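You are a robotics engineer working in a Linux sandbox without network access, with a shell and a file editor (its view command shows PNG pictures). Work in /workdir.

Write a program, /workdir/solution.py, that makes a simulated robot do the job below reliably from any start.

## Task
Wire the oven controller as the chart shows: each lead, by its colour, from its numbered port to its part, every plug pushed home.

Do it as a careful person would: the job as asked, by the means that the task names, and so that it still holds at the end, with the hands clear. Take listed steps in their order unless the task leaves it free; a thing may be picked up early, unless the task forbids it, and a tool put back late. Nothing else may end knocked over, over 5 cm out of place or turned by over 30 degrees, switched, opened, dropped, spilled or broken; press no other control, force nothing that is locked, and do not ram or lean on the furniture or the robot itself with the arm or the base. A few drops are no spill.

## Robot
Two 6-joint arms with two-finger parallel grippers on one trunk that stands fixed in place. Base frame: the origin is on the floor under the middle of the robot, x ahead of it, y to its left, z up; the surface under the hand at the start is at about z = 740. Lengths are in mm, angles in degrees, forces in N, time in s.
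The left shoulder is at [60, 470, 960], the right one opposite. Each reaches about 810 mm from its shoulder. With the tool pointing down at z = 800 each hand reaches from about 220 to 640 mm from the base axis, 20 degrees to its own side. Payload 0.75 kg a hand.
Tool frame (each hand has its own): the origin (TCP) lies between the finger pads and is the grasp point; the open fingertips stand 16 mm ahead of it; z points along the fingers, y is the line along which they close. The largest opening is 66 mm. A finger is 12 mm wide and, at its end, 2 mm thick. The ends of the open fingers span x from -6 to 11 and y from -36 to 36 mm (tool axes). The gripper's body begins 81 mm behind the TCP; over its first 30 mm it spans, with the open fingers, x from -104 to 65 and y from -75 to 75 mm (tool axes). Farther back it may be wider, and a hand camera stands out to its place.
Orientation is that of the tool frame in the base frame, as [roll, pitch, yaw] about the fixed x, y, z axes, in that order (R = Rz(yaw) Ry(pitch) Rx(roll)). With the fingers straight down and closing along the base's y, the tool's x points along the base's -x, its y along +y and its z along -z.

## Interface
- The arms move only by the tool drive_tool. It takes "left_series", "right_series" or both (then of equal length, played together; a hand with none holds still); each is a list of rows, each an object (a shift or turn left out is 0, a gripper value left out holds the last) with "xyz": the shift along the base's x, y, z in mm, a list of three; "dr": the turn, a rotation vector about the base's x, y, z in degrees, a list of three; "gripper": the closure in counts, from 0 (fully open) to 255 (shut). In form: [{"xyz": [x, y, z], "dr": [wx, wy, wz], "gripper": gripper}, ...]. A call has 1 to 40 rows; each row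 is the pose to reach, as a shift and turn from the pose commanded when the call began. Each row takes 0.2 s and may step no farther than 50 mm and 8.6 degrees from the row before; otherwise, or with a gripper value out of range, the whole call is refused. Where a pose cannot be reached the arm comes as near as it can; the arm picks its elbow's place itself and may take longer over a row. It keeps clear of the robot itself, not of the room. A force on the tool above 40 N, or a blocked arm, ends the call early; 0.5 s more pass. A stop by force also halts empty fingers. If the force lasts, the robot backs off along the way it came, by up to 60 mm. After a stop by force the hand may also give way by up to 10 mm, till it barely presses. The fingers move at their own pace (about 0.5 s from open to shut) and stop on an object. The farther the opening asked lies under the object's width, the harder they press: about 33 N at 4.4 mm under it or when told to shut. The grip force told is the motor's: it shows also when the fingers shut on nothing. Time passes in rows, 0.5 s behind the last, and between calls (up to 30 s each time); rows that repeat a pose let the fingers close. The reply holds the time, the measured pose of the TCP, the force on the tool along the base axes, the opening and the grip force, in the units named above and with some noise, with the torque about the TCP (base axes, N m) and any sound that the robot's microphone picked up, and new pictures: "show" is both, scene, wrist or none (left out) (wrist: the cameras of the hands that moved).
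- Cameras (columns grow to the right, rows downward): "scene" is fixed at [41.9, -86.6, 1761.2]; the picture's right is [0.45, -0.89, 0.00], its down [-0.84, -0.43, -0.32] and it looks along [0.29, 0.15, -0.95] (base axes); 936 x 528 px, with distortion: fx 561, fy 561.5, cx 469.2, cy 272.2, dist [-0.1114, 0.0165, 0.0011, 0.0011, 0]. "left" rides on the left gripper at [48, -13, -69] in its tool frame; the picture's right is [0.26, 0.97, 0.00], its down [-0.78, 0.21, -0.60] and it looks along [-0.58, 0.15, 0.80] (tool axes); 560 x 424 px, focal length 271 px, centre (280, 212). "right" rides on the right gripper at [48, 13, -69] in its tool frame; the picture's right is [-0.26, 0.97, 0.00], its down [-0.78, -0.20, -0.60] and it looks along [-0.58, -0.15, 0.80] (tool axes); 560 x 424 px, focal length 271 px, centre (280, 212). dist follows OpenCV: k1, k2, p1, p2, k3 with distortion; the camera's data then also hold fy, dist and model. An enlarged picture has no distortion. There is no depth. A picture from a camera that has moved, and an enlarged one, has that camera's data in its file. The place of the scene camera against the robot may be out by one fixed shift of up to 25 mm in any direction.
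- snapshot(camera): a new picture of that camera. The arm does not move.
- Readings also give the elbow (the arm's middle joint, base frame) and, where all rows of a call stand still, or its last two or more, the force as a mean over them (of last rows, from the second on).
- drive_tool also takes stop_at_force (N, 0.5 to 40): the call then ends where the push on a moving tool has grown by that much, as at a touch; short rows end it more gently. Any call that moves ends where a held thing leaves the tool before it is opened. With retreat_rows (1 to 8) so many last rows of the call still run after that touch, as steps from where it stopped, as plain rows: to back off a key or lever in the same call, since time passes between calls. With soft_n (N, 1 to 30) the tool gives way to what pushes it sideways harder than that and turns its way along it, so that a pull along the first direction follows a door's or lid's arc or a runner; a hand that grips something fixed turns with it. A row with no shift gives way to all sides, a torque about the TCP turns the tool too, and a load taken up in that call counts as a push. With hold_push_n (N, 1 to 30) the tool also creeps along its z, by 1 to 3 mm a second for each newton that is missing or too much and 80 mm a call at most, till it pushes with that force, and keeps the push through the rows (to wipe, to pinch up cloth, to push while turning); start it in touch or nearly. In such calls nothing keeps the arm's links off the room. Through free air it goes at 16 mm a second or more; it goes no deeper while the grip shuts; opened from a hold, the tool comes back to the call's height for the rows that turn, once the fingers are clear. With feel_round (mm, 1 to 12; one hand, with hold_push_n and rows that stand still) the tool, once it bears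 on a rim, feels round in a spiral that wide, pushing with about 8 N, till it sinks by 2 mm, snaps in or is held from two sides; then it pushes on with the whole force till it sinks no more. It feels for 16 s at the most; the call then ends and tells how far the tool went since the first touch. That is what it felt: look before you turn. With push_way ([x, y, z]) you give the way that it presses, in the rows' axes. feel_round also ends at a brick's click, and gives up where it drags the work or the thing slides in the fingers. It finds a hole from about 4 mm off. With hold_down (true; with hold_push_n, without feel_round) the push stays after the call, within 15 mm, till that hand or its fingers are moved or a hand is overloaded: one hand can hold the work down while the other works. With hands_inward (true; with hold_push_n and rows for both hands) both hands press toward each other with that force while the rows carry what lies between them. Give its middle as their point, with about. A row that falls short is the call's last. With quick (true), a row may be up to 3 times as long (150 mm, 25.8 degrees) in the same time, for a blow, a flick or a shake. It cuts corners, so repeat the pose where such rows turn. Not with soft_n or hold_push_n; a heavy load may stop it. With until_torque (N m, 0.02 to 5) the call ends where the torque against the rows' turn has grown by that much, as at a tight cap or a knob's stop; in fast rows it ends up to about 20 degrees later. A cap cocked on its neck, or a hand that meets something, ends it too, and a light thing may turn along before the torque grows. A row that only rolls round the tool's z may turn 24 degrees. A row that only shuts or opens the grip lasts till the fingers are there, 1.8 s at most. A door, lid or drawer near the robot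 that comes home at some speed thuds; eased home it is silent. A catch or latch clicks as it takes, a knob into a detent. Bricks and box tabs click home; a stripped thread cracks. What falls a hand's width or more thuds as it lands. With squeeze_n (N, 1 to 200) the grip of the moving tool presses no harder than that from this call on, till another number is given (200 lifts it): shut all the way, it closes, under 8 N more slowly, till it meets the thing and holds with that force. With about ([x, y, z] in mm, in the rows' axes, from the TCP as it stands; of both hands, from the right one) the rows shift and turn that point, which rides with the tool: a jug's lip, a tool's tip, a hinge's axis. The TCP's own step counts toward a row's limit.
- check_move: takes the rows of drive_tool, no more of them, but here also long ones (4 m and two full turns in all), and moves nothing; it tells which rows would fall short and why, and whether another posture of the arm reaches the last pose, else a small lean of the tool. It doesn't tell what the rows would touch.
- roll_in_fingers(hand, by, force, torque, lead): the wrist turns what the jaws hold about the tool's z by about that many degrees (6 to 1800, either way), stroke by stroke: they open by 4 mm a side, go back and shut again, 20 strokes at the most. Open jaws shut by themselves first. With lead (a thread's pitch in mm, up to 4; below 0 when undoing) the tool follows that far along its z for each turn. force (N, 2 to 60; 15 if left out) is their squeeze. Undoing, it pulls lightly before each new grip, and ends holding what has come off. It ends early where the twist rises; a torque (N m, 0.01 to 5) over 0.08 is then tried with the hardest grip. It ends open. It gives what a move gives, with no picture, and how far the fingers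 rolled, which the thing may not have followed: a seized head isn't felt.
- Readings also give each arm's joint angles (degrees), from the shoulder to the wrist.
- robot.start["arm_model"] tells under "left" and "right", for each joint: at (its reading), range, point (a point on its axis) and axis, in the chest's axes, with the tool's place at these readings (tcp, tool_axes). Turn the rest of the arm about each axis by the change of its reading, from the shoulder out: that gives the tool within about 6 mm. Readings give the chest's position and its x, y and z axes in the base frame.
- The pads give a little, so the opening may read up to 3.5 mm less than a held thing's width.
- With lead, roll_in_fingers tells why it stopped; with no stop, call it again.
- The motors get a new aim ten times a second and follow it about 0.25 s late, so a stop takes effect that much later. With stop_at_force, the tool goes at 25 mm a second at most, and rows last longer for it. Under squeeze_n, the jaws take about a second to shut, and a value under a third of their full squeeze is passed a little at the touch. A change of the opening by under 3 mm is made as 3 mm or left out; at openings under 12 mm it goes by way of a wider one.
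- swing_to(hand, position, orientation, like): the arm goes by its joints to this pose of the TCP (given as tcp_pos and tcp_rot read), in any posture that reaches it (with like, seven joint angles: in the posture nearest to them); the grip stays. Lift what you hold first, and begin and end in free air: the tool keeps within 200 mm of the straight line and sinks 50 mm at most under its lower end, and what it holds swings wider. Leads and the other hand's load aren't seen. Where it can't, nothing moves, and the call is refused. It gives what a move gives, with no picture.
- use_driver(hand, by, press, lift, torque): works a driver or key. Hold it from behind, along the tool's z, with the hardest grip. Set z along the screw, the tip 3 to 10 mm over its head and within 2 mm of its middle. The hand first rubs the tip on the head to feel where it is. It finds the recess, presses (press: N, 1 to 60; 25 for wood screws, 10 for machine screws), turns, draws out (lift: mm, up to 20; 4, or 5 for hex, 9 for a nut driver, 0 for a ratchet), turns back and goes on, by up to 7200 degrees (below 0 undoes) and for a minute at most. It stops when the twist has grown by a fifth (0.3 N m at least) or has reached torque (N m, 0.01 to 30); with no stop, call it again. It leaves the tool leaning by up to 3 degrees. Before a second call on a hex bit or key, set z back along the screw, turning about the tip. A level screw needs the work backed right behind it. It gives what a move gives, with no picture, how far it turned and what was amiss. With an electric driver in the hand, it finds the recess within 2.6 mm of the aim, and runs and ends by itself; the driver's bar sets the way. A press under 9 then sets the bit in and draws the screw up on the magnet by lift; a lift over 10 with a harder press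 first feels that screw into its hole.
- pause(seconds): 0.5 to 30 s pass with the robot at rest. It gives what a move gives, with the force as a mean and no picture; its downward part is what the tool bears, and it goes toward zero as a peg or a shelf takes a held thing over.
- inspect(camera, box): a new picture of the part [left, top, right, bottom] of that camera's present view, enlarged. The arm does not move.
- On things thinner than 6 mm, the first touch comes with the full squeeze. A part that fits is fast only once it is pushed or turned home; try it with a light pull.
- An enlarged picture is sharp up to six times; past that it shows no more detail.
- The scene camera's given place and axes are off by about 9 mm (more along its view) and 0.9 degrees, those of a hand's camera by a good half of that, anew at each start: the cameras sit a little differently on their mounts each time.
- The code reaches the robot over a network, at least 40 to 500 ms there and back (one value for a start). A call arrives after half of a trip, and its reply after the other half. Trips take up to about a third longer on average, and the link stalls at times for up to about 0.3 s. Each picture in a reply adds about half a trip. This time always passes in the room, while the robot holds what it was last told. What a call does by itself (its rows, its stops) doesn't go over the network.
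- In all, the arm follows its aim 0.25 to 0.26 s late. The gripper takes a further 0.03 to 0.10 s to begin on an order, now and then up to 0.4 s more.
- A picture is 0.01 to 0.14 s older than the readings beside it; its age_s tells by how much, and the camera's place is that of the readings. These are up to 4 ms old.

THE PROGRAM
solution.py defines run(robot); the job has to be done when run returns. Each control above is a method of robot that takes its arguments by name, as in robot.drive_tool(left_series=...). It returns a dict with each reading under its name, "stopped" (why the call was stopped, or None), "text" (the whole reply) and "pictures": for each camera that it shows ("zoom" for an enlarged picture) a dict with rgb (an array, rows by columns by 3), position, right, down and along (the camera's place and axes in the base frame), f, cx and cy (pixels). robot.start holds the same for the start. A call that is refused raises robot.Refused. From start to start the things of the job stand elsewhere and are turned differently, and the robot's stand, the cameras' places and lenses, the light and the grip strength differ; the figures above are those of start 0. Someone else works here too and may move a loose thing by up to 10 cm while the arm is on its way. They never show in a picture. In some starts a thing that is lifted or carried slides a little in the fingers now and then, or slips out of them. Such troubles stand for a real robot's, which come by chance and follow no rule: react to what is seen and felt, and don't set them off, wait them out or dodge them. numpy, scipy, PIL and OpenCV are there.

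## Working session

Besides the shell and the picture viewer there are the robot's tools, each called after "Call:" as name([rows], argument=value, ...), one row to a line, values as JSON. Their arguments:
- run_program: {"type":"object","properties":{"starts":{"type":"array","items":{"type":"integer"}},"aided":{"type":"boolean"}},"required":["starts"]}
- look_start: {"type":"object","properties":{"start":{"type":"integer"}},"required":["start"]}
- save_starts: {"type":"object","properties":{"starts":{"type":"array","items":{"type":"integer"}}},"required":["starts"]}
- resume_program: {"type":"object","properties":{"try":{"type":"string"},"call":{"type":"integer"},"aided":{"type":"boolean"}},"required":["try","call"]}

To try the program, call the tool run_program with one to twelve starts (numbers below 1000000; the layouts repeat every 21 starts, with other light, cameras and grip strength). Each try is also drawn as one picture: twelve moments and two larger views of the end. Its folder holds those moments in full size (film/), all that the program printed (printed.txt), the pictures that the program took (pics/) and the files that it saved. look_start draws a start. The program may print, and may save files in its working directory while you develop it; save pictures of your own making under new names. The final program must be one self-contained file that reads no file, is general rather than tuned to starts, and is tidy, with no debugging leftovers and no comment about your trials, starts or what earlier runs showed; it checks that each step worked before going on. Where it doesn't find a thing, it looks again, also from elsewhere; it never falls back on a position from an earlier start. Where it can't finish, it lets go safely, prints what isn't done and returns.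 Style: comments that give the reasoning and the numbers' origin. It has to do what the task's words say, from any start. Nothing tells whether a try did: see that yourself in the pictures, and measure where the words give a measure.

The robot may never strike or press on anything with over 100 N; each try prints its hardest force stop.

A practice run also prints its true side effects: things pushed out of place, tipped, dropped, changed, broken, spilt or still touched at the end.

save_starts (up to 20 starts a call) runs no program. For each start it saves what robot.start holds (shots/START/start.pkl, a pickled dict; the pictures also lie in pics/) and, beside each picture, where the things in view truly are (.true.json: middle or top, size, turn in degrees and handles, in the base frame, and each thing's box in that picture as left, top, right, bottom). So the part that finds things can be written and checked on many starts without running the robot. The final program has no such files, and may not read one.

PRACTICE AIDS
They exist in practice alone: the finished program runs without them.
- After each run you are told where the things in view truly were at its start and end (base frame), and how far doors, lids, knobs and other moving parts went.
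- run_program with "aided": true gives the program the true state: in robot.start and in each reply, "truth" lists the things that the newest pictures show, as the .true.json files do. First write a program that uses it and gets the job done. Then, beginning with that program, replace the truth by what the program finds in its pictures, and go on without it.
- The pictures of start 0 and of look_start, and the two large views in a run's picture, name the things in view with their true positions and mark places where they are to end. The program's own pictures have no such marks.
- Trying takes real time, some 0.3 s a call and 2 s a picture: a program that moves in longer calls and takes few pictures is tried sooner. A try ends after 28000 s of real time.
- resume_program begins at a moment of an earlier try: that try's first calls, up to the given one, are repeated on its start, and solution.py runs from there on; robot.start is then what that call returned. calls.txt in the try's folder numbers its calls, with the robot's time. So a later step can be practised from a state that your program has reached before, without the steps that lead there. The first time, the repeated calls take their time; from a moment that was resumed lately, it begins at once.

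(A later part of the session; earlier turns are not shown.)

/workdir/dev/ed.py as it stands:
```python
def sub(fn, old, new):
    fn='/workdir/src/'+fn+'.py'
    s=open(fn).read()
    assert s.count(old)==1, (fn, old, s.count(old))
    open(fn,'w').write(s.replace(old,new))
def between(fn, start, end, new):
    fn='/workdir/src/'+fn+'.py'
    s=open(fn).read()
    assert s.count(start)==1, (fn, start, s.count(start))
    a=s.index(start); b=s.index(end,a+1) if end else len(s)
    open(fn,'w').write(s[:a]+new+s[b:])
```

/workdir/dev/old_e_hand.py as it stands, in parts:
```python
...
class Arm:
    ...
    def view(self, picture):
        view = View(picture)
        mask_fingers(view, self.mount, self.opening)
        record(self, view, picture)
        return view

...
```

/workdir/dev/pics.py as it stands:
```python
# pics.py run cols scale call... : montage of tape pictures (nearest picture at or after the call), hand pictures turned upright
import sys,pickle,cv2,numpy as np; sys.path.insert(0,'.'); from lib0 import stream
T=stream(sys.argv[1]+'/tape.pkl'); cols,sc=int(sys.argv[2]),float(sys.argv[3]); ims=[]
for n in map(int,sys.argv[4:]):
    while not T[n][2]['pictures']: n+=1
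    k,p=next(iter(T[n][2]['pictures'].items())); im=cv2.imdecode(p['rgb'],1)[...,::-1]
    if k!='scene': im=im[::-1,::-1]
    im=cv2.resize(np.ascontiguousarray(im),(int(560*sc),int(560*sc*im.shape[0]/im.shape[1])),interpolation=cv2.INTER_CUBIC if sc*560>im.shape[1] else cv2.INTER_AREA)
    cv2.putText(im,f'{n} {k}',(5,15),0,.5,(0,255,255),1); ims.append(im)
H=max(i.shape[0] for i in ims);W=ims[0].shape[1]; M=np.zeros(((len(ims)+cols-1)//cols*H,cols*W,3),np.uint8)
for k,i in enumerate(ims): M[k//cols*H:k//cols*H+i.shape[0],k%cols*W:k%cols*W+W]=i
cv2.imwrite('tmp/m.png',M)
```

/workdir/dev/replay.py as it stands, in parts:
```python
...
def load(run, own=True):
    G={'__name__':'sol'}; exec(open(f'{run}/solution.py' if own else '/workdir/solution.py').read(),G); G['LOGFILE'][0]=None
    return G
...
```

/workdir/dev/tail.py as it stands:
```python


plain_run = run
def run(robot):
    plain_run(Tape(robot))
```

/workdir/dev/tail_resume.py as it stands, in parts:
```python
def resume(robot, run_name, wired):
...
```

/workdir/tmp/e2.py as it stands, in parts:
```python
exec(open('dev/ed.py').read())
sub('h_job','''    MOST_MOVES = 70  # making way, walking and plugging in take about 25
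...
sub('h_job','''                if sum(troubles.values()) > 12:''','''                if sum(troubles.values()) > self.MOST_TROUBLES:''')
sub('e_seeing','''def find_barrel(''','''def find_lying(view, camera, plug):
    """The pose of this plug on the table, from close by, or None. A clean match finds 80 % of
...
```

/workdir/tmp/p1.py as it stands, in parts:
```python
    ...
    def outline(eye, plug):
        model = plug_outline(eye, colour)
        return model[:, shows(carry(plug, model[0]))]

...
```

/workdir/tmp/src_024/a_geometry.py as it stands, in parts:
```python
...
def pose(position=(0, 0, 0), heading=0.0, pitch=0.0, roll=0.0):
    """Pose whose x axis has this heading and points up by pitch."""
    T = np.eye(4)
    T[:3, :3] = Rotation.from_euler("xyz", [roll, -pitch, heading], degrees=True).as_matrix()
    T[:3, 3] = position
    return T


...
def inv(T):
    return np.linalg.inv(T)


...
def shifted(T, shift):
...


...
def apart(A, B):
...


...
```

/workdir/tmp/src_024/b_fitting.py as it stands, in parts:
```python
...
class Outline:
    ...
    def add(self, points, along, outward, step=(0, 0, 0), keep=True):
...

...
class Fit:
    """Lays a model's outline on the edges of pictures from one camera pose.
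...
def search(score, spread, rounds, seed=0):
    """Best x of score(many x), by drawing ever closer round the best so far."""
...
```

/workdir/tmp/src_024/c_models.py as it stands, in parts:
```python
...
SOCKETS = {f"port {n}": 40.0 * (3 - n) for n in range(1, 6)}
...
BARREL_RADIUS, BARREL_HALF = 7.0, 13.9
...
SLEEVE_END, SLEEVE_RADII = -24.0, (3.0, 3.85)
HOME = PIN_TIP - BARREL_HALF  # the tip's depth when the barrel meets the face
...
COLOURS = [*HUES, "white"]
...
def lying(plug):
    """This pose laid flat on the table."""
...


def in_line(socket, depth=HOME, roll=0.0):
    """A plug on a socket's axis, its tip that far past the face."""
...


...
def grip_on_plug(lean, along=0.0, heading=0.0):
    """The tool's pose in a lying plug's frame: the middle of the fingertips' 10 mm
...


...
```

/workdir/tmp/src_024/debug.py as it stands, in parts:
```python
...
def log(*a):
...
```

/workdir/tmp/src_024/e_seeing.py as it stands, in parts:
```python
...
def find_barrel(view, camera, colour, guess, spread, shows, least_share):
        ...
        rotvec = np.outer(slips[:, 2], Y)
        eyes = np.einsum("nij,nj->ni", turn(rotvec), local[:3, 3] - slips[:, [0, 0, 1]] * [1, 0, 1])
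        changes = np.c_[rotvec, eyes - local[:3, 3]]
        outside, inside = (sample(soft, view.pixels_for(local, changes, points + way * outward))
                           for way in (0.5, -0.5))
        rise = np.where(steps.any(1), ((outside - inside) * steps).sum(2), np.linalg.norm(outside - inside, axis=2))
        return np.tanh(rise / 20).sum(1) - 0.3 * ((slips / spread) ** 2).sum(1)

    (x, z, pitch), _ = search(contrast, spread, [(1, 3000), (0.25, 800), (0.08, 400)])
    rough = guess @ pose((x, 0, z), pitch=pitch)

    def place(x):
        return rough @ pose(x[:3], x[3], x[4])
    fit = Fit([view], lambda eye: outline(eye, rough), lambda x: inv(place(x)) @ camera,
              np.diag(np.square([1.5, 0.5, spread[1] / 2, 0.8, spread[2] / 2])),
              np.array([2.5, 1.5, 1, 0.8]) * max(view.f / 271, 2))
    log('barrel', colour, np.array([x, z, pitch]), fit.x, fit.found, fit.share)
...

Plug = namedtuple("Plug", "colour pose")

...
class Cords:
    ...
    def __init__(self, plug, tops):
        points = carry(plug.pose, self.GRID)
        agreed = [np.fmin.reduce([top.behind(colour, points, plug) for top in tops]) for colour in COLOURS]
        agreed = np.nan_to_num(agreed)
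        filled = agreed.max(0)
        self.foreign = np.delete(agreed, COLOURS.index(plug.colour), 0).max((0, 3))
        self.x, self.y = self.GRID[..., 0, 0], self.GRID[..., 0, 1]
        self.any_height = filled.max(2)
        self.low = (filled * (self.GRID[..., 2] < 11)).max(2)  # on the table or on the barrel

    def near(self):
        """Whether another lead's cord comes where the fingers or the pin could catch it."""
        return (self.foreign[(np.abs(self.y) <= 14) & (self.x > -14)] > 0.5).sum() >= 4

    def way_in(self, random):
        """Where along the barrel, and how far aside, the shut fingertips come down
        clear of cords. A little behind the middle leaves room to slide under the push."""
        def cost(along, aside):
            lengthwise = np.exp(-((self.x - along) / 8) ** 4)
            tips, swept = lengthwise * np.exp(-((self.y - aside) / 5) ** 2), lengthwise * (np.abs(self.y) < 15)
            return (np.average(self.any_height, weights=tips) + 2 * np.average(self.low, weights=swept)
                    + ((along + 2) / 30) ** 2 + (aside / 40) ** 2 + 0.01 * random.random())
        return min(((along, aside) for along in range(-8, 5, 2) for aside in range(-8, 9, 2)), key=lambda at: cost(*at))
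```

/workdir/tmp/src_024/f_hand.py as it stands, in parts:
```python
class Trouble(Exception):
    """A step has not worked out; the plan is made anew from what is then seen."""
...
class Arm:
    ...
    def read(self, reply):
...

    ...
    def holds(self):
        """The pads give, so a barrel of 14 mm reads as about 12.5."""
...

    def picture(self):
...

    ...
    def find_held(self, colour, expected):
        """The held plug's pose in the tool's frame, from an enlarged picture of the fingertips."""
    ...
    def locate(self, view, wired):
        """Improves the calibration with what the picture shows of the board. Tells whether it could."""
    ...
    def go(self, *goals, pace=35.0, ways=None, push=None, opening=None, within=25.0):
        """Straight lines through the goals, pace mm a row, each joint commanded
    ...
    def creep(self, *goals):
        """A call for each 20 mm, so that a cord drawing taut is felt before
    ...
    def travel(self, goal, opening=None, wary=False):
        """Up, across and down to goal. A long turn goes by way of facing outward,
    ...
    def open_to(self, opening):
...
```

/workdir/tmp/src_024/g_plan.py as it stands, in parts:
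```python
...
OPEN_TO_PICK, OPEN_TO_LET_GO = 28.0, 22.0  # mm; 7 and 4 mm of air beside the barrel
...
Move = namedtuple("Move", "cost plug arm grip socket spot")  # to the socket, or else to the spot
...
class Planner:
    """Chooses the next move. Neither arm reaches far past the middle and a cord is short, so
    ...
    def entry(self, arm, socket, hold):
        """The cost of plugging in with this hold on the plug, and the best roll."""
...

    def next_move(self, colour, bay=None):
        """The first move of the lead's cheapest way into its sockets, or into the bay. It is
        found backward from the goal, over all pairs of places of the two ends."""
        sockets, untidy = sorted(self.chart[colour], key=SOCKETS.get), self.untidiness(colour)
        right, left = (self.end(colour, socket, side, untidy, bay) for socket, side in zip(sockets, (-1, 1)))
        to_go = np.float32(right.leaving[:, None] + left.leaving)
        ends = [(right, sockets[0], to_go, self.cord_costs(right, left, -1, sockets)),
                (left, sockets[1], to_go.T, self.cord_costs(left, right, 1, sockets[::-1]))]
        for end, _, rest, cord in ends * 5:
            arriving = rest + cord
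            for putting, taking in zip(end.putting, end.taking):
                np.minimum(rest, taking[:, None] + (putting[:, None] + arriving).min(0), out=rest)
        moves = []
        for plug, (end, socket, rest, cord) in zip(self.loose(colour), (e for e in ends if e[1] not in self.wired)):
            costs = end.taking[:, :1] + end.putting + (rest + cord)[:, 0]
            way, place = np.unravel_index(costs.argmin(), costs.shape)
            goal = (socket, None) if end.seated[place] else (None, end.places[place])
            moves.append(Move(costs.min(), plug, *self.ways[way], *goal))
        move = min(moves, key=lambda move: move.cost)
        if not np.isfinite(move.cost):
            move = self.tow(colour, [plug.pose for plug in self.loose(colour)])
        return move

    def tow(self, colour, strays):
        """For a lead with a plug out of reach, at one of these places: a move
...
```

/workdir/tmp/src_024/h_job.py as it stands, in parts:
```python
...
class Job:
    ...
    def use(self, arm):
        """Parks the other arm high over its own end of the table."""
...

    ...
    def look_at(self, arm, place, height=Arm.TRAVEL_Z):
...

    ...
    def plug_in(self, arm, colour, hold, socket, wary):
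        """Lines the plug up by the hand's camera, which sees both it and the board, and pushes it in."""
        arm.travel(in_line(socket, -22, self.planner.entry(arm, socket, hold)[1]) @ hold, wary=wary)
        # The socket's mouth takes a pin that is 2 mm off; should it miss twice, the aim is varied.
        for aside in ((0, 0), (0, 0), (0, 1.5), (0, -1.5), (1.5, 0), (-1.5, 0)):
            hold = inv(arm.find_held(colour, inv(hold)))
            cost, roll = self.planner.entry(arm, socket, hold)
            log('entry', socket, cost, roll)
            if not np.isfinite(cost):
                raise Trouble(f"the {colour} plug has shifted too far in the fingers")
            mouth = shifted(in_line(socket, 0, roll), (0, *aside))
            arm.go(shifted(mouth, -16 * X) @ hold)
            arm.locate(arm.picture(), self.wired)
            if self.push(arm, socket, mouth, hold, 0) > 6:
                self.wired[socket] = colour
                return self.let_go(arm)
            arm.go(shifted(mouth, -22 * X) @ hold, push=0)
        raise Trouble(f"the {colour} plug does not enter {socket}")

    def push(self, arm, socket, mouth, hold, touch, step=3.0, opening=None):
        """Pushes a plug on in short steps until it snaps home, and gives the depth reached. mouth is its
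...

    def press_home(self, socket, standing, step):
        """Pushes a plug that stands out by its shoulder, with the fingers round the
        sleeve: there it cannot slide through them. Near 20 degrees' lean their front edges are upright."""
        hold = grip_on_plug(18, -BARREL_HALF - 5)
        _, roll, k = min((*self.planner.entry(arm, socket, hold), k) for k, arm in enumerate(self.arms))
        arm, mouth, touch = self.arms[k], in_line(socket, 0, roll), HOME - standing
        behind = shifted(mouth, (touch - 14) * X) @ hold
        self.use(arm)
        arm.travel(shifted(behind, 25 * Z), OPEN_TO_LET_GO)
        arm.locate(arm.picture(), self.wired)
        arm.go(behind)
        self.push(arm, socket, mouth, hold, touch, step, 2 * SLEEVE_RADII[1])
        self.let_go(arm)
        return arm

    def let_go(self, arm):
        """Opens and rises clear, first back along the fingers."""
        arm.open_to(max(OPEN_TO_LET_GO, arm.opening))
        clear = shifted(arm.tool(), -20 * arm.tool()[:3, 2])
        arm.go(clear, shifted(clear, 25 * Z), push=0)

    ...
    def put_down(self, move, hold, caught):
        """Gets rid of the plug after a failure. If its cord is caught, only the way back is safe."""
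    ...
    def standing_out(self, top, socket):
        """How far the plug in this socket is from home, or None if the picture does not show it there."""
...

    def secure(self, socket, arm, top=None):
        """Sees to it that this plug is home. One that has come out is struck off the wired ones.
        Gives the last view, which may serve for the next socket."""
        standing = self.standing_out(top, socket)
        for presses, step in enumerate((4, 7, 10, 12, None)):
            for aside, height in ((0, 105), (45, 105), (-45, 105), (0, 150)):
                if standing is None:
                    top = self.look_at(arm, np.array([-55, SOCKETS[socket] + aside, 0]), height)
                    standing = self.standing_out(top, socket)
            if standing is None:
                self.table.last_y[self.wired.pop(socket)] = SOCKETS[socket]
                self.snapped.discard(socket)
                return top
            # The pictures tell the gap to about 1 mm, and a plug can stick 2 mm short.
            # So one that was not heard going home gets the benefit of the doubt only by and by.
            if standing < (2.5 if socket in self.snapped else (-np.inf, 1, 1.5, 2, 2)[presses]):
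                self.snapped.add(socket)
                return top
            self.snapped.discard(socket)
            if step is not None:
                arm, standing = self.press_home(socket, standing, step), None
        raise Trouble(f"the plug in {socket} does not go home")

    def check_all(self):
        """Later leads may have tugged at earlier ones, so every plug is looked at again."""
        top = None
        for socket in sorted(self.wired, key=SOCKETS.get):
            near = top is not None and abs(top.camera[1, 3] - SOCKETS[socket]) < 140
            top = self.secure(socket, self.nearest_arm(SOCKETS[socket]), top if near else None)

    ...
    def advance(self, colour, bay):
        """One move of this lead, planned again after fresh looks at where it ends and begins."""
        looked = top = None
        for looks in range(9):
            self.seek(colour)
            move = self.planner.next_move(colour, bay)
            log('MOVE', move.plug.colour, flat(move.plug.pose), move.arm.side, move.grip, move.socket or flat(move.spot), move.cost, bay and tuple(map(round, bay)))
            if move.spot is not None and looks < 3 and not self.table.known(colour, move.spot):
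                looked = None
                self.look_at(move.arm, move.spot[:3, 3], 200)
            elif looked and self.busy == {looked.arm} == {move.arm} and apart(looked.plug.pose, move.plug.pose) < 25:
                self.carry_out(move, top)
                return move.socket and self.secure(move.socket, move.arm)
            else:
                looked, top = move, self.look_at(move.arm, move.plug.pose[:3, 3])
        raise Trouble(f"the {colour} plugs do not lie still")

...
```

```bash
cd /workdir && cat dev/ed.py dev/tail_resume.py tmp/tail_r.py build.sh; cat > tmp/e.py <<'E'
exec(open('dev/ed.py').read())
between('e_seeing','    (x, z, pitch), _ = search(contrast, spread, [(1, 3000)','Plug = namedtuple','''    def refined(x, z, pitch):
        rough = guess @ pose((x, 0, z), pitch=pitch)

        def place(x):
            return rough @ pose(x[:3], x[3], x[4])
        fit = Fit([view], lambda eye: outline(eye, rough), lambda x: inv(place(x)) @ camera,
                  np.diag(np.square([1.5, 0.5, spread[1] / 2, 0.8, spread[2] / 2])),
                  np.array([2.5, 1.5, 1, 0.8]) * max(view.f / 271, 2))
        log('barrel', colour, np.array([x, z, pitch]), fit.x, fit.found, fit.share)
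        return place(fit.x), fit

    # White against the controller's face is faint enough to lead the search astray, so the guess competes with it.
    slip, _ = search(contrast, spread, [(1, 3000), (0.25, 800), (0.08, 400)])
    plug, fit = max(refined(*slip), refined(0, 0, 0), key=lambda pair: pair[1].found)
    return plug if fit.found >= 22 and fit.share > least_share else None


''')
between('e_seeing','        self.foreign = np.delete','    def way_in','''        self.x, self.y = self.GRID[..., 0, 0], self.GRID[..., 0, 1]
        self.any_height = filled.max(2)
        self.low = (filled * (self.GRID[..., 2] < 11)).max(2)  # on the table or on the barrel
        self.foreign = np.delete(agreed, COLOURS.index(plug.colour), 0).max((0, 3))

    def near(self):
        """Whether the fingers or the pin could catch another lead's cord, or the pin its own."""
        catching = np.where(self.x > 24, self.any_height, self.foreign)
        return (catching[(np.abs(self.y) <= 14) & (self.x > -14)] > 0.5).sum() >= 4

''')
between('h_job','            hold = inv(arm.find_held(colour, inv(hold)))','        raise Trouble(f"the {colour} plug does not enter','''            held = inv(arm.find_held(colour, inv(hold)))
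            cost, roll = self.planner.entry(arm, socket, held)
            log('entry', socket, cost, roll)
            if not np.isfinite(cost):
                raise Trouble(f"the {colour} plug has shifted too far in the fingers")
            mouth = shifted(in_line(socket, 0, roll), (0, *aside))
            arm.go(shifted(mouth, -16 * X) @ held)
            arm.locate(arm.picture(), self.wired)
            if self.push(arm, socket, mouth, held, 0) > 6:
                self.wired[socket] = colour
                return self.let_go(arm)
            arm.go(shifted(mouth, -22 * X) @ held, push=0)
''')
between('h_job','    def press_home(self','    def let_go(self','''    def reach_for(self, socket, hold, depth):
        """Brings the open fingers of the better placed arm to this hold on a plug
        that is so deep in the socket. Gives the arm, and the plug's pose at depth 0."""
        _, roll, k = min((*self.planner.entry(arm, socket, hold), k) for k, arm in enumerate(self.arms))
        arm, tool = self.arms[k], in_line(socket, depth, roll) @ hold
        self.use(arm)
        arm.travel(shifted(tool, 25 * Z), OPEN_TO_LET_GO)
        arm.locate(arm.picture(), self.wired)
        arm.go(tool)
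        return arm, in_line(socket, 0, roll)

    def press_home(self, socket, standing, step):
        """Pushes a plug that stands out by its shoulder, with the fingers round the
        sleeve: there it cannot slide through them. Near 20 degrees' lean their front edges are upright."""
        hold = grip_on_plug(18, -BARREL_HALF - 5)
        arm, mouth = self.reach_for(socket, hold, HOME - standing - 14)
        self.push(arm, socket, mouth, hold, HOME - standing, step, 2 * SLEEVE_RADII[1])
        self.let_go(arm)
        return arm

    def unplug(self, socket, standing):
        """Draws out a plug that will not go home, as when a cord is caught under
        its shoulder. It goes far enough back for that cord to slip off the pin, and is laid down."""
        grip, depth = (25, 0), HOME - standing
        hold = Planner.hold(grip)
        arm, mouth = self.reach_for(socket, hold, depth)
        arm.open_to(2 * BARREL_RADIUS - 4.5)  # the full squeeze; yet fingers that slip off cannot tear at the cord
        for pull in range(0, 33, 4):
            arm.go(shifted(mouth, (depth - 8) * X) @ hold, push=-pull)
            depth = (inv(mouth) @ arm.tool() @ inv(hold))[0, 3]
            log('PULL', pull, depth, arm.opening, arm.force)
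            if depth < 10 or not arm.holds():  # the socket grips only the last 20 mm of the pin's way
                break
        if depth >= 10 or not arm.holds():
            return self.let_go(arm)
        plug = Plug(self.strike_off(socket), lying(in_line(socket, -60)))
        with suppress(HeldBack):
            arm.go(shifted(mouth, -10 * X) @ hold, push=0)
            arm.creep(shifted(mouth, -60 * X) @ hold)
        self.put_down(Move(0, plug, arm, grip, None, None), hold, False)

''')
sub('h_job','''    def secure(self, socket, arm, top=None):''','''    def strike_off(self, socket):
        """Notes that the socket is empty again. Gives the colour of the plug that was in it."""
        colour = self.wired.pop(socket)
        self.snapped.discard(socket)
        self.table.last_y[colour] = SOCKETS[socket]
        return colour

    def secure(self, socket, arm, top=None):''')
between('h_job','        """Sees to it that this plug is home.','    def check_all','''        """Sees to it that this plug is home, or else left to be plugged in anew.
        Gives the last view, which may serve for the next socket."""
        standing, allowed = self.standing_out(top, socket), -np.inf
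        for step in (4, 7, 10, None):
            for aside, height in ((0, 105), (45, 105), (-45, 105), (0, 150)):
                if standing is None:
                    top = self.look_at(arm, np.array([-55, SOCKETS[socket] + aside, 0]), height)
                    standing = self.standing_out(top, socket)
            if standing is None:
                self.strike_off(socket)
                return top
            # The pictures tell the gap to about 1 mm, and a cord in it keeps it at 3. A plug that
            # was not heard going home is pressed at least once, and is then judged more strictly.
            allowed = 1.8 if socket in self.snapped else allowed
            if standing < allowed:
                self.snapped.add(socket)
                return top
            self.snapped.discard(socket)
            if step is not None:
                arm, standing, allowed = self.press_home(socket, standing, step), None, max(allowed, 1.0)
        self.unplug(socket, standing)
        raise Trouble(f"the plug in {socket} does not go home")

''')
sub('h_job','move = self.planner.next_move(colour, bay)','move = self.planner.next_move(colour, bay, looked)')
between('g_plan','    def next_move(self','        sockets, untidy =','''    def next_move(self, colour, bay=None, begun=None):
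        """The first move of the lead's cheapest way into its sockets, or into the bay. It is found backward
        from the goal, over all pairs of places of the two ends. Near ties go to a move that was begun."""
''')
sub('g_plan','''            way, place = np.unravel_index(costs.argmin(), costs.shape)
            goal =''','''            if begun and apart(begun.plug.pose, plug.pose) < 25:
                costs -= np.c_[[arm is begun.arm for arm, _ in self.ways]]
            way, place = np.unravel_index(costs.argmin(), costs.shape)
            goal =''')
E
python3 tmp/e.py && ./build.sh && python3 dev/held_test.py
```

```text
def sub(fn, old, new):
    fn='/workdir/src/'+fn+'.py'
    s=open(fn).read()
    assert s.count(old)==1, (fn, old, s.count(old))
    open(fn,'w').write(s.replace(old,new))
def between(fn, start, end, new):
    fn='/workdir/src/'+fn+'.py'
    s=open(fn).read()
    assert s.count(start)==1, (fn, start, s.count(start))
    a=s.index(start); b=s.index(end,a+1) if end else len(s)
    open(fn,'w').write(s[:a]+new+s[b:])


def resume(robot, run_name, wired):
    first = packed(read_tape(f'/workdir/runs/{run_name}/tape00.pkl')[0][2], lambda b: cv2.imdecode(b, 1))
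    t = Tape(robot)
    start = dict(first); start.update({k: v for k, v in t.start.items() if k != 'pictures'}); start['pictures'] = {}
    for cam in ('scene', 'left', 'right'):
        r = t.snapshot(camera=cam); start['pictures'][cam] = r['pictures'][cam]
        start.update({k: v for k, v in r.items() if k != 'pictures'})
    t.start = start
    job = Job(t)
    try:
        job.find_bearings()
        job.wired.update(wired); job.snapped.update(wired)
        job.chart = {"blue": ("port 1", "GAS"), "green": ("port 2", "FONTE"), "red": ("port 3", "FAISCA"), "yellow": ("port 4", "SONDA"), "white": ("port 5", "ALARME")}
        job.survey()
        job.planner = Planner(job.arms, job.table, job.chart, job.wired)
        job.work()
    except Trouble as trouble:
        print("Giving up:", trouble)
    job.finish()
def run(robot):
    resume(robot, '022_start61', {'port 1':'blue','GAS':'blue','port 4':'yellow','SONDA':'yellow','port 5':'white','ALARME':'white'})
#!/bin/bash
# dev build: parts + debug + a tail (default dev/tail.py records a tape)
cd /workdir; cat src/a_*.py src/debug.py src/[b-z]_*.py ${@:-dev/tail.py} > solution.py; python3 -c "import ast;ast.parse(open('solution.py').read())"
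n 477 none 4
nominal med [1.27 0.1  1.11 0.11] 90% [3.36 0.67 2.76 4.01] 99% [ 5.61  1.05  5.32 12.45]
est med [ 0.49  0.18  0.25 -0.05] 90% [1.08 0.67 0.87 0.85] 99% [1.58 1.04 1.29 1.12]
('022_start68', 830, 'green') nom [  7.6  -0.2   1.    0.2 -12. ] est None 
('022_start70', 299, 'white') nom [-0.7  0.5  0.4  0.1 -8. ] est None 
('024_start75', 710, 'green') nom [-5.  -2.4  4.2 -0.1  3. ] est None 
('024_start80', 840, 'red') nom [ -0.4   0.7  -4.9   0.1 -18. ] est None 
('024_start84', 453, 'white') nom [1.5 0.8 3.2 0.4 0. ] est [ 1.   1.   1.6 -0.2  0. ] 
```

```bash
cd /workdir && sed -i 's/def resume(robot, run_name, wired):/def resume(robot, run_name, wired, doubt=None):/; s/^        job.work()/        if doubt:\n            job.snapped.discard(doubt)\n            try: job.secure(doubt, job.nearest_arm(SOCKETS[doubt]))\n            except Trouble as t: log("TROUBLE", t)\n        job.work()/' dev/tail_resume.py && cat > tmp/tail_r.py <<'E'
def run(robot):
    resume(robot, '024_start81', {'port 1':'blue','GAS':'blue','port 4':'yellow','SONDA':'yellow'}, 'port 4')
E
./build.sh dev/tail_resume.py tmp/tail_r.py; sed -n 500,510p runs/024_start81/calls.txt | cut -c1-100
```

```text
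500 674.5 s drive_tool
501 675.8 s drive_tool
502 676.9 s drive_tool
503 678.2 s drive_tool
504 681.6 s drive_tool
505 681.8 s snapshot
506 685.9 s drive_tool
507 686.0 s snapshot
508 687.6 s drive_tool
509 688.7 s drive_tool
510 689.8 s drive_tool
```

Call:
resume_program(try="024_start81", call=505, aided=true)

```text
start 81: the program ran to its end; ended at 3494 s after 2078 calls; force stops 53, the hardest at 70 N; side effects: none; picture: runs/025_start81/film.png
truly, at the start (base frame, mm): red lead middle [314.0, 343.0, 743.0]; red plug middle [427.0, 408.0, 747.0], turned -71.0 degrees; red plug middle [443.0, 359.0, 747.0], turned -71.0 degrees; white lead middle [359.0, 185.0, 743.0]; white plug middle [467.0, 262.0, 747.0], turned -66.0 degrees; white plug middle [488.0, 215.0, 747.0], turned -66.0 degrees; blue lead middle [350.0, 15.0, 744.0]; blue plug middle [425.0, 111.0, 747.0], turned -54.0 degrees; blue plug middle [486.0, 65.0, 747.0], turned -61.0 degrees; yellow lead middle [337.0, -17.0, 743.0]; yellow plug middle [464.0, -56.0, 747.0], turned -119.0 degrees; yellow plug middle [439.0, -102.0, 747.0], turned -118.0 degrees; green lead middle [298.0, -261.0, 743.0]; green plug middle [427.0, -279.0, 747.0], turned -109.0 degrees; green plug middle [410.0, -328.0, 747.0], turned -109.0 degrees
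truly, at the end (base frame, mm): red lead middle [430.0, -84.0, 757.0]; red plug middle [537.0, 70.0, 780.0], turned -89.0 degrees; red plug middle [541.0, -230.0, 780.0], turned -90.0 degrees; white lead middle [434.0, -166.0, 756.0]; white plug middle [541.0, -10.0, 780.0], turned -90.0 degrees; white plug middle [541.0, -325.0, 780.0], turned -90.0 degrees; blue lead middle [514.0, 19.0, 767.0]; blue plug middle [541.0, -125.0, 780.0], turned -90.0 degrees; blue plug middle [541.0, 150.0, 780.0], turned -90.0 degrees; yellow lead middle [510.0, 113.0, 774.0]; yellow plug middle [540.0, 255.0, 780.0], turned -89.0 degrees; yellow plug middle [541.0, 30.0, 780.0], turned 90.0 degrees; green lead middle [425.0, 248.0, 757.0]; green plug middle [541.0, 380.0, 780.0], turned -90.0 degrees; green plug middle [541.0, 110.0, 780.0], turned -90.0 degrees
Trying again: the plug in port 2 does not go home
Trying again: the plug in port 2 does not go home
Trying again: the plug in port 3 does not go home
Trying again: the plug in port 3 does not go home
Trying again: the plug in port 3 does not go home
Trying again: the plug in port 3 does not go home
Trying again: the plug in port 3 does not go home
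Trying again: the plug in port 3 does not go home
Trying again: the plug in port 3 does not go home
Trying again: the plug in port 3 does not go home
Trying again: the left hand was held back
Trying again: the plug in port 3 does not go home
Trying again: the left hand was held back
Trying again: the left hand was held back
Trying again: the left hand was held back
Trying again: the left hand was held back
Trying again: the left hand was held back
Trying again: the left hand was held back
Trying again: the left hand was held back
Trying again: the left hand was held back
Trying again: the left hand was held back
Not done: no plug is known to be home in port 3.
```

```bash
cd /workdir; grep -E "MOVE|TROUBLE|seat|PULL" runs/025_start81/log.txt | awk '/MOVE/{m=$0;next} {if(m)print m; m=""; print}' | cut -c1-120 | head -120
```

```text
[20 705s] seat port 4 2.0
[40 730s] seat port 4 1.82
[56 752s] seat port 4 2.22
[72 773s] seat port 4 2.35
[77 781s] PULL 0 23.08 13.0 [ 24.8 -20.1  -8. ]
[78 782s] PULL 4 19.48 13.0 [ 28.  -20.   -6.5]
[79 783s] PULL 8 10.69 13.0 [ 21.1 -11.6  -3.4]
[80 784s] PULL 12 -19.23 13.0 [ 13.  -14.7  -6.3]
[90 798s] TROUBLE the plug in port 4 does not go home
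[142 878s] MOVE yellow [-104.17  -28.79  -46.42] left (25, 0) port 4 3.19 None
[196 941s] seat port 4 0.35
[288 1070s] MOVE white [-217.51  -10.59   65.47] right (30, 0) port 5 6.58 None
[324 1115s] seat port 5 -0.1
[326 1117s] MOVE white [-106.88 -244.27  -37.75] right (20, 0) ALARME 1.57 None
[362 1162s] seat ALARME -0.35
[482 1336s] MOVE green [-205.59 -175.44  -61.91] left (30, 0) port 2 5.09 None
[546 1408s] seat port 2 1.87
[564 1431s] seat port 2 2.12
[581 1452s] seat port 2 2.57
[596 1474s] seat port 2 2.06
[601 1482s] PULL 0 20.83 12.6 [ 20.4 -17.1  -7.1]
[602 1483s] PULL 4 19.74 12.6 [-4.5  6.2 -3.9]
[603 1484s] PULL 8 17.57 12.6 [ 34.3 -17.5 -10. ]
[604 1485s] PULL 12 7.93 12.6 [-20.5  14.7   3.8]
[614 1499s] TROUBLE the plug in port 2 does not go home
[616 1501s] MOVE green [-110.49  107.7     9.58] left (20, 0) FONTE 4.37 None
[653 1545s] seat FONTE -0.13
[655 1548s] MOVE green [-98.28  43.01 -59.58] left (25, 0) port 2 1.83 None
[693 1600s] seat port 2 2.86
[711 1623s] seat port 2 4.34
[728 1646s] seat port 2 2.61
[743 1665s] seat port 2 2.86
[748 1673s] PULL 0 23.61 13.0 [ 26.9 -19.6  -8.8]
[749 1674s] PULL 4 21.88 13.0 [-5.2  6.8 -4.5]
[750 1675s] PULL 8 21.44 13.0 [11.6  5.2  0.2]
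[751 1676s] PULL 12 6.73 13.0 [16.8 -9.  -0.3]
[761 1690s] TROUBLE the plug in port 2 does not go home
[763 1692s] MOVE green [-104.21   11.31  -55.49] left (25, 0) port 2 1.83 None
[816 1754s] seat port 2 0.03
[870 1840s] MOVE red [-137.99  192.46   45.88] left (30, 0) port 3 5.57 None
[911 1892s] seat port 3 3.18
[931 1918s] seat port 3 3.12
[947 1940s] seat port 3 4.42
[961 1959s] seat port 3 3.14
[966 1968s] PULL 0 23.37 13.0 [ 24.  -20.3  -7.6]
[967 1968s] PULL 4 20.74 13.0 [ 18.8 -10.4  -8. ]
[968 1970s] PULL 8 11.67 13.0 [14.9 -9.2 -2.8]
[969 1971s] PULL 12 -16.83 13.0 [ 13.7 -14.7  -6.3]
[979 1984s] TROUBLE the plug in port 3 does not go home
[981 1986s] MOVE red [-106.37    8.46  -31.04] left (25, 0) port 3 5.81 None
[1036 2051s] seat port 3 3.26
[1055 2075s] seat port 3 3.17
[1072 2098s] seat port 3 3.28
[1086 2118s] seat port 3 3.52
[1091 2126s] PULL 0 25.04 13.0 [-1.2  3.1 -4.1]
[1092 2127s] PULL 4 21.55 13.0 [ 22.1 -14.3  -7.8]
[1093 2128s] PULL 8 11.75 13.0 [ 21.1 -12.9  -1.7]
[1094 2130s] PULL 12 -16.62 13.0 [ 13.6 -14.2  -5.4]
[1104 2143s] TROUBLE the plug in port 3 does not go home
[1106 2145s] MOVE red [-107.46    8.55  -28.16] left (25, 0) port 3 5.8 None
[1162 2215s] seat port 3 3.17
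[1182 2240s] seat port 3 4.32
[1199 2263s] seat port 3 3.69
[1214 2284s] seat port 3 3.7
[1219 2292s] PULL 0 26.51 13.0 [ 27.8 -21.4 -10.4]
[1220 2293s] PULL 4 24.7 13.0 [ 22.1 -10.8 -10.9]
[1221 2294s] PULL 8 15.57 13.0 [17.8 -9.8 -3.8]
[1222 2296s] PULL 12 -11.49 13.0 [ 14.1 -16.1  -5.9]
[1232 2309s] TROUBLE the plug in port 3 does not go home
[1234 2311s] MOVE red [-111.37   10.78  -26.76] left (30, 0) port 3 5.8 None
[1291 2377s] seat port 3 3.52
[1310 2402s] seat port 3 3.42
[1324 2421s] seat port 3 3.46
[1339 2441s] seat port 3 3.62
[1344 2450s] PULL 0 23.07 13.0 [-3.6  3.4 -3.8]
[1345 2451s] PULL 4 18.63 13.0 [ 26.8 -16.2  -7. ]
[1346 2452s] PULL 8 7.22 13.0 [ 17.9 -12.6  -2.2]
[1356 2466s] TROUBLE the plug in port 3 does not go home
[1359 2473s] MOVE red [-224.86  -72.51  -58.64] right (20, 0) FAISCA 5.97 None
[1395 2520s] seat FAISCA -0.66
[1398 2526s] MOVE red [-116.5   -79.43   53.76] left (15, 0) port 3 6.37 None
[1434 2574s] seat port 3 3.81
[1454 2600s] seat port 3 3.69
[1470 2621s] seat port 3 3.63
[1484 2640s] seat port 3 3.49
[1489 2648s] PULL 0 24.12 13.0 [ 24.8 -19.3  -7.1]
[1490 2649s] PULL 4 18.08 13.0 [ 18.3 -11.8  -5.3]
[1491 2651s] PULL 8 3.45 13.0 [ 14.1 -10.6  -2.9]
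[1501 2665s] TROUBLE the plug in port 3 does not go home
[1503 2667s] MOVE red [-109.34  -15.7    52.84] left (25, 0) port 3 3.59 None
[1541 2716s] seat port 3 3.66
[1560 2741s] seat port 3 3.67
[1576 2762s] seat port 3 3.45
[1591 2782s] seat port 3 3.34
[1596 2790s] PULL 0 23.73 13.0 [ 28.3 -22.5 -10.3]
[1597 2791s] PULL 4 23.36 13.0 [-4.8  5.9 -5. ]
[1598 2793s] PULL 8 20.61 13.0 [-1.   2.6 -3.7]
[1599 2794s] PULL 12 -8.91 13.0 [ 11.  -10.8  -4.4]
[1609 2808s] TROUBLE the plug in port 3 does not go home
[1611 2809s] MOVE red [-144.57  -58.32   53.54] left (25, 0) port 3 4.14 None
[1650 2860s] seat port 3 3.67
[1667 2882s] seat port 3 3.3
[1683 2904s] seat port 3 3.63
[1698 2924s] seat port 3 4.04
[1703 2932s] PULL 0 22.9 13.0 [ 27.1 -18.7  -9.6]
[1704 2933s] PULL 4 21.55 13.0 [-3.3  3.9 -3. ]
[1705 2934s] PULL 8 12.22 13.0 [ 20.1 -12.   -3.6]
[1706 2935s] PULL 12 -15.31 13.0 [ 13.2 -14.8  -5.5]
[1716 2949s] TROUBLE the plug in port 3 does not go home
[1718 2951s] MOVE red [-108.37  -33.04   48.6 ] left (30, 0) port 3 3.78 None
[1774 3020s] seat port 3 4.21
[1794 3045s] seat port 3 4.25
[1811 3067s] seat port 3 4.35
[1824 3085s] seat port 3 3.91
[1829 3094s] PULL 0 26.11 12.6 [-7.   5.6 -0.5]
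[1830 3095s] PULL 4 21.63 10.4 [-3.3 10.3 10.1]
[1832 3097s] TROUBLE the plug in port 3 does not go home
[1835 3103s] seat ALARME -0.09
[1835 3103s] seat FAISCA None
[1837 3106s] seat FAISCA -0.2
```

```bash
cd /workdir
python3 dev/pics.py runs/025_start81 3 1.0 196 519 546 816 884 886 911 979 1010
```

```text
(no output)
```

View /workdir/tmp/m.png

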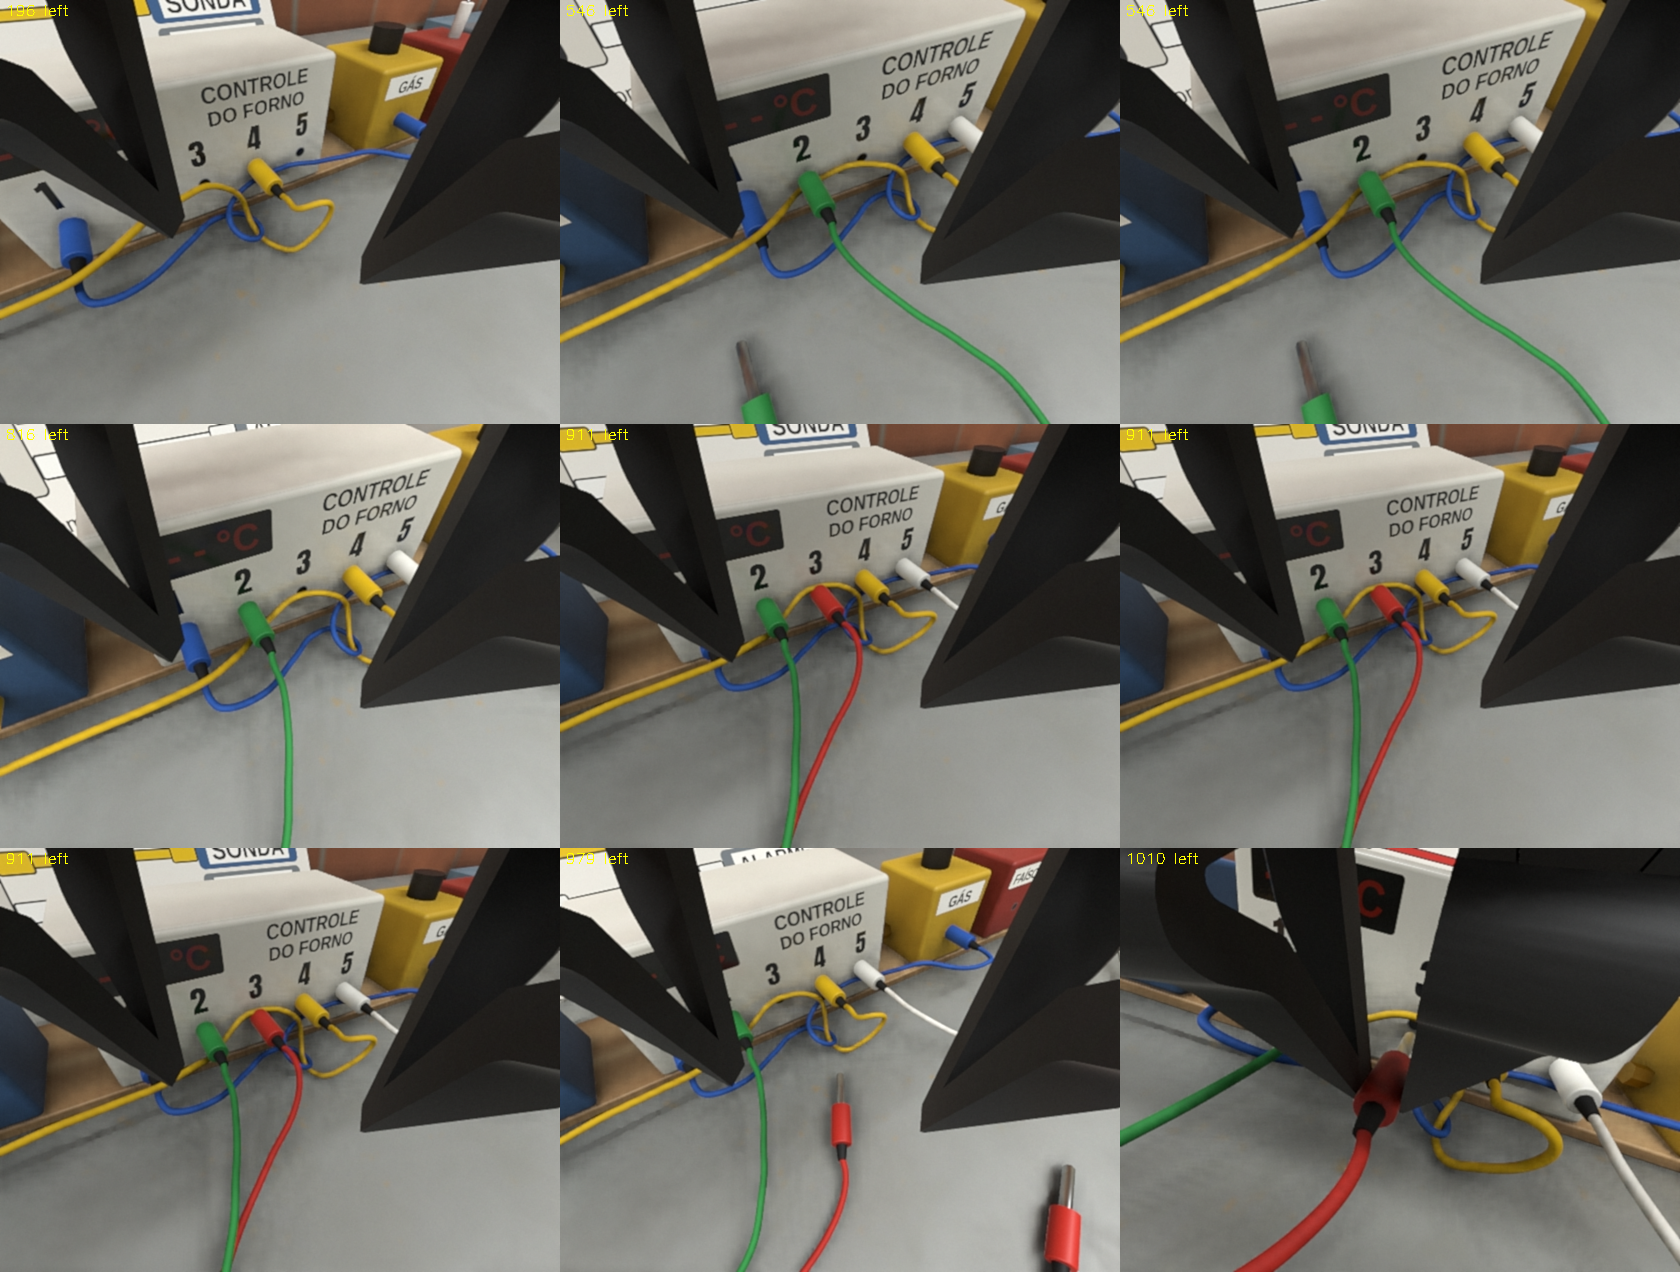

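```bash
cd /workdir
sed -n 1,75p src/d_arms.py; cat dev/t20.py | head -40; grep -n "\[left\]\|range" -o runs/024_start81/log.txt | head -1; python3 - <<'E'
import pickle
s=pickle.load(open('/workdir/shots/0/start.pkl','rb'))
for j in s['arm_model']['left']['joints'] if 'joints' in s['arm_model']['left'] else s['arm_model']['left'].items(): print(j)
E
```

```text
# ---------------------------------------------------------------- the arms

TURNING = [0, 1, 3, 4, 5, 6]  # the third of the seven joint readings is fixed


class Kinematics:
    """The arm as robot.start describes it, in the base frame."""

    def __init__(self, model, chest):
        self.rest = np.array(model["at"])[TURNING]
        self.points = carry(chest, model["point"])[TURNING]
        self.axes = unit(np.array(model["axis"])[TURNING]) @ chest[:3, :3].T
        self.tool = chest @ frame(np.transpose(model["tool_axes"]), model["tcp"])
        self.shoulder = self.points[1]
        chain = [self.shoulder, self.points[2], self.points[4], self.tool[:3, 3]]
        self.upper, self.fore, self.hand = np.linalg.norm(np.diff(chain, axis=0), axis=1)

    def forward(self, joints):
        """The tool's pose, and its change for a degree of each joint."""
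        T, axes, points = np.eye(4), [], []
        for axis, point, R in zip(self.axes, self.points, turn(self.axes * (joints - self.rest)[:, None])):
            axes.append(T[:3, :3] @ axis)
            points.append(carry(T, point))
            link = pose(point - R @ point)
            link[:3, :3] = R
            T = T @ link
        T = T @ self.tool
        return T, np.vstack([np.transpose(axes), np.radians(np.cross(axes, T[:3, 3] - points)).T])

    def inverse(self, goal, joints):
        """The joint angles for goal, in the posture of the given ones."""
        for _ in range(40):
            T, slopes = self.forward(joints)
            step = np.linalg.solve(slopes.T @ slopes + 1e-3 * np.eye(6), slopes.T @ gap(goal, T))
            joints = joints + step / max(1, np.abs(step).max() / 15)
            if np.abs(step).max() < 1e-3:
                break
        return joints

    def strain(self, T):
        """For one pose or many: 0 where it is easy, about 1 near the limits,
        infinite past them. A stretched arm reads much friction as force, and a
        straight wrist has to spin for every small move."""
        closing, fingers = T[..., :3, 1], T[..., :3, 2]
        wrist = T[..., :3, 3] - self.hand * fingers - self.shoulder
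        reach = np.linalg.norm(wrist, axis=-1)
        slack, out = self.upper + self.fore - reach, unit(wrist * [1, 1, 0])
        cosine = (reach ** 2 + self.fore ** 2 - self.upper ** 2) / (2 * reach * self.fore)
        rise = (np.arcsin(wrist[..., 2] / reach) - np.arccos(np.clip(cosine, -1, 1)))[..., None]
        forearm, under = np.cos(rise) * out + np.sin(rise) * Z, np.sin(rise) * out - np.cos(rise) * Z
        bend = np.degrees(np.arccos(np.clip((forearm * fingers).sum(-1), -1, 1)))
        # The hand must not lean past the forearm, nor roll by over 162 of its 175 degrees.
        roll = (unit(np.cross(forearm, fingers)) * closing).sum(-1)
        wound = ((under * fingers).sum(-1) < -0.03) | (roll < np.cos(np.radians(162)))
        # Low down, the robot keeps the hand's body off its own stand (limits from check_move).
        stand = np.where(T[..., 2, 3] < 850, T[..., 0, 3] - 245 - 85 * fingers[..., 0] - 90 * fingers[..., 1] ** 2, np.inf)
        strain = sum((np.maximum(0, easy - margin) / scale) ** 2
                     for margin, easy, scale in ((slack, 110, 75), (bend, 24, 12), (stand, 18, 14)))
        return np.where((slack < 22) | (reach < 170) | (bend < 14) | (stand < 3) | wound, np.inf, strain)


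class Calibration:
    """A Kalman filter for where the board stands and what the readings are off by.
    For each arm it holds six steady offsets of the joints, six small ones that hold only
    near the posture of the last picture (sag and play), and a small error of the arm's seat."""

    STEADY = np.array([1.5, 1.5, 1.5, 3.0, 3.0, 3.0])  # degrees; the hand is off by 2 to 6
    LOCAL = np.array([0.05, 0.07, 0.1, 0.1, 0.1, 0.1])  # this and the next are fitted to some 400 pictures
    SEAT = np.array([0.25, 0.25, 0.25, 3.0, 3.0, 3.0])

    def __init__(self, place, heading):
        self.state = np.r_[heading, place, np.zeros(36)]
        # The scene camera places the board to about 25 mm; the table's height is given.
        spread = np.r_[2.0, 25, 25, 3, np.tile(np.r_[self.STEADY, self.LOCAL, self.SEAT], 2)]
        self.covariance = np.diag(spread ** 2)
# offline planner check on the truth of the saved starts
import pickle,time,sys
exec(open('solution.py').read()); LOGFILE[0]=None
L=[]; log=lambda *a:L.append(a)
class R:
    def __init__(s,n): s.start=pickle.load(open(f'shots/{n}/start.pkl','rb'))
    def snapshot(s,camera): return s.start
D=pickle.load(open('tmp/startviews.pkl','rb'))
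rng=np.random.default_rng(1)
for n in map(int,sys.argv[1:]):
    job=Job(R(n))
    try: cal=pickle.load(open(f'tmp/cal{n}.pkl','rb')); c=Calibration((0,0,0),0); c.state=cal
    except Exception: job.find_bearings(); c=job.arms[0].calibration; pickle.dump(c.state,open(f'tmp/cal{n}.pkl','wb'))
    for a in job.arms: a.calibration=c
    t=time.time()
    job.table.plugs=[Plug(c,P) for c,P in [d for d in D if d['n']==n][0]['plugs']]
    chart = {"blue": ("port 1", "GAS"), "green": ("port 2", "FONTE"), "red": ("port 3", "FAISCA"), "yellow": ("port 4", "SONDA"), "white": ("port 5", "ALARME")}
    pl=Planner(job.arms,job.table,chart,job.wired)
    if len(job.table.plugs)<10: continue
    print(n,'board',c.state[1:3].round(),end=': ')
    last=None
    for k in range(45):
        op=[c for c in chart if pl.free_sockets(c)]
        if not op: break
        col,bay=pl.next_lead(op)
        if col!=last: print('|',end=' ')
        last=col
        try: m=pl.next_move(col,bay)
        except Trouble as e: print(e); break
        print(f"{'*' if bay else ''}{m.plug.colour[0]}{m.plug.pose[1,3]:.0f}{m.arm.side[0].upper()}{m.grip[0]}{'r' if m.grip[1] else ''}>"+(m.socket.replace('port ','') if m.socket else '(%.0f,%.0f,%.0f)'%tuple(flat(m.spot))),end=' ')
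        job.table.forget(m.plug); other=pl.loose(col)
        if m.socket: job.wired[m.socket]=m.plug.colour; here=in_line(m.socket)
        else:
            py=other[0].pose[1,3] if other else [SOCKETS[s] for s in chart[col] if s in job.wired][0]
            here=m.spot@pose(heading=np.sign(m.spot[1,3]-py)*rng.uniform(5,55)*min(1,abs(m.spot[1,3]-py)/200)); pl.used.append((col,m.spot))
            job.table.plugs.insert(0,Plug(m.plug.colour,here))
        for o in other:
            d=apart(o.pose,here)
            if d>400: o.pose[:2,3]+=(here-o.pose)[:2,3]*(d-400)/d; print('drag%.0f'%(d-400),end=' ')
    print(k,'moves',round(time.time()-t),'s')
('at', [51.27, 13.53, 0.0, 76.72, -0.01, 90.61, 51.19])
('range', [[-175.0, 175.0], [-104.0, 70.0], [0.0, 0.0], [2.0, 178.0], [-175.0, 175.0], [-105.0, 126.0], [-175.0, 175.0]])
('point', [[60.0, 470.0, -48.1], [60.0, 470.0, 0.0], [60.0, 470.0, 0.0], [140.1, 370.1, 277.7], [265.3, 214.1, 276.9], [327.8, 136.0, 276.4], [326.9, 137.3, 171.7]])
('axis', [[0.0, 0.0, -1.0], [0.7801, 0.6256, 0.0], [0.0, 0.0, 0.0], [0.7801, 0.6256, 0.0], [-0.6256, 0.7801, 0.0043], [0.7801, 0.6256, 0.0003], [0.0092, -0.0119, 0.9999]])
('slides', [False, False, False, False, False, False, False])
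('tcp', [326.1, 138.4, 76.7])
('tool_axes', [[-1.0, 0.0005, 0.0084], [0.0006, 0.9999, 0.0119], [-0.0084, 0.0119, -0.9999]])
```

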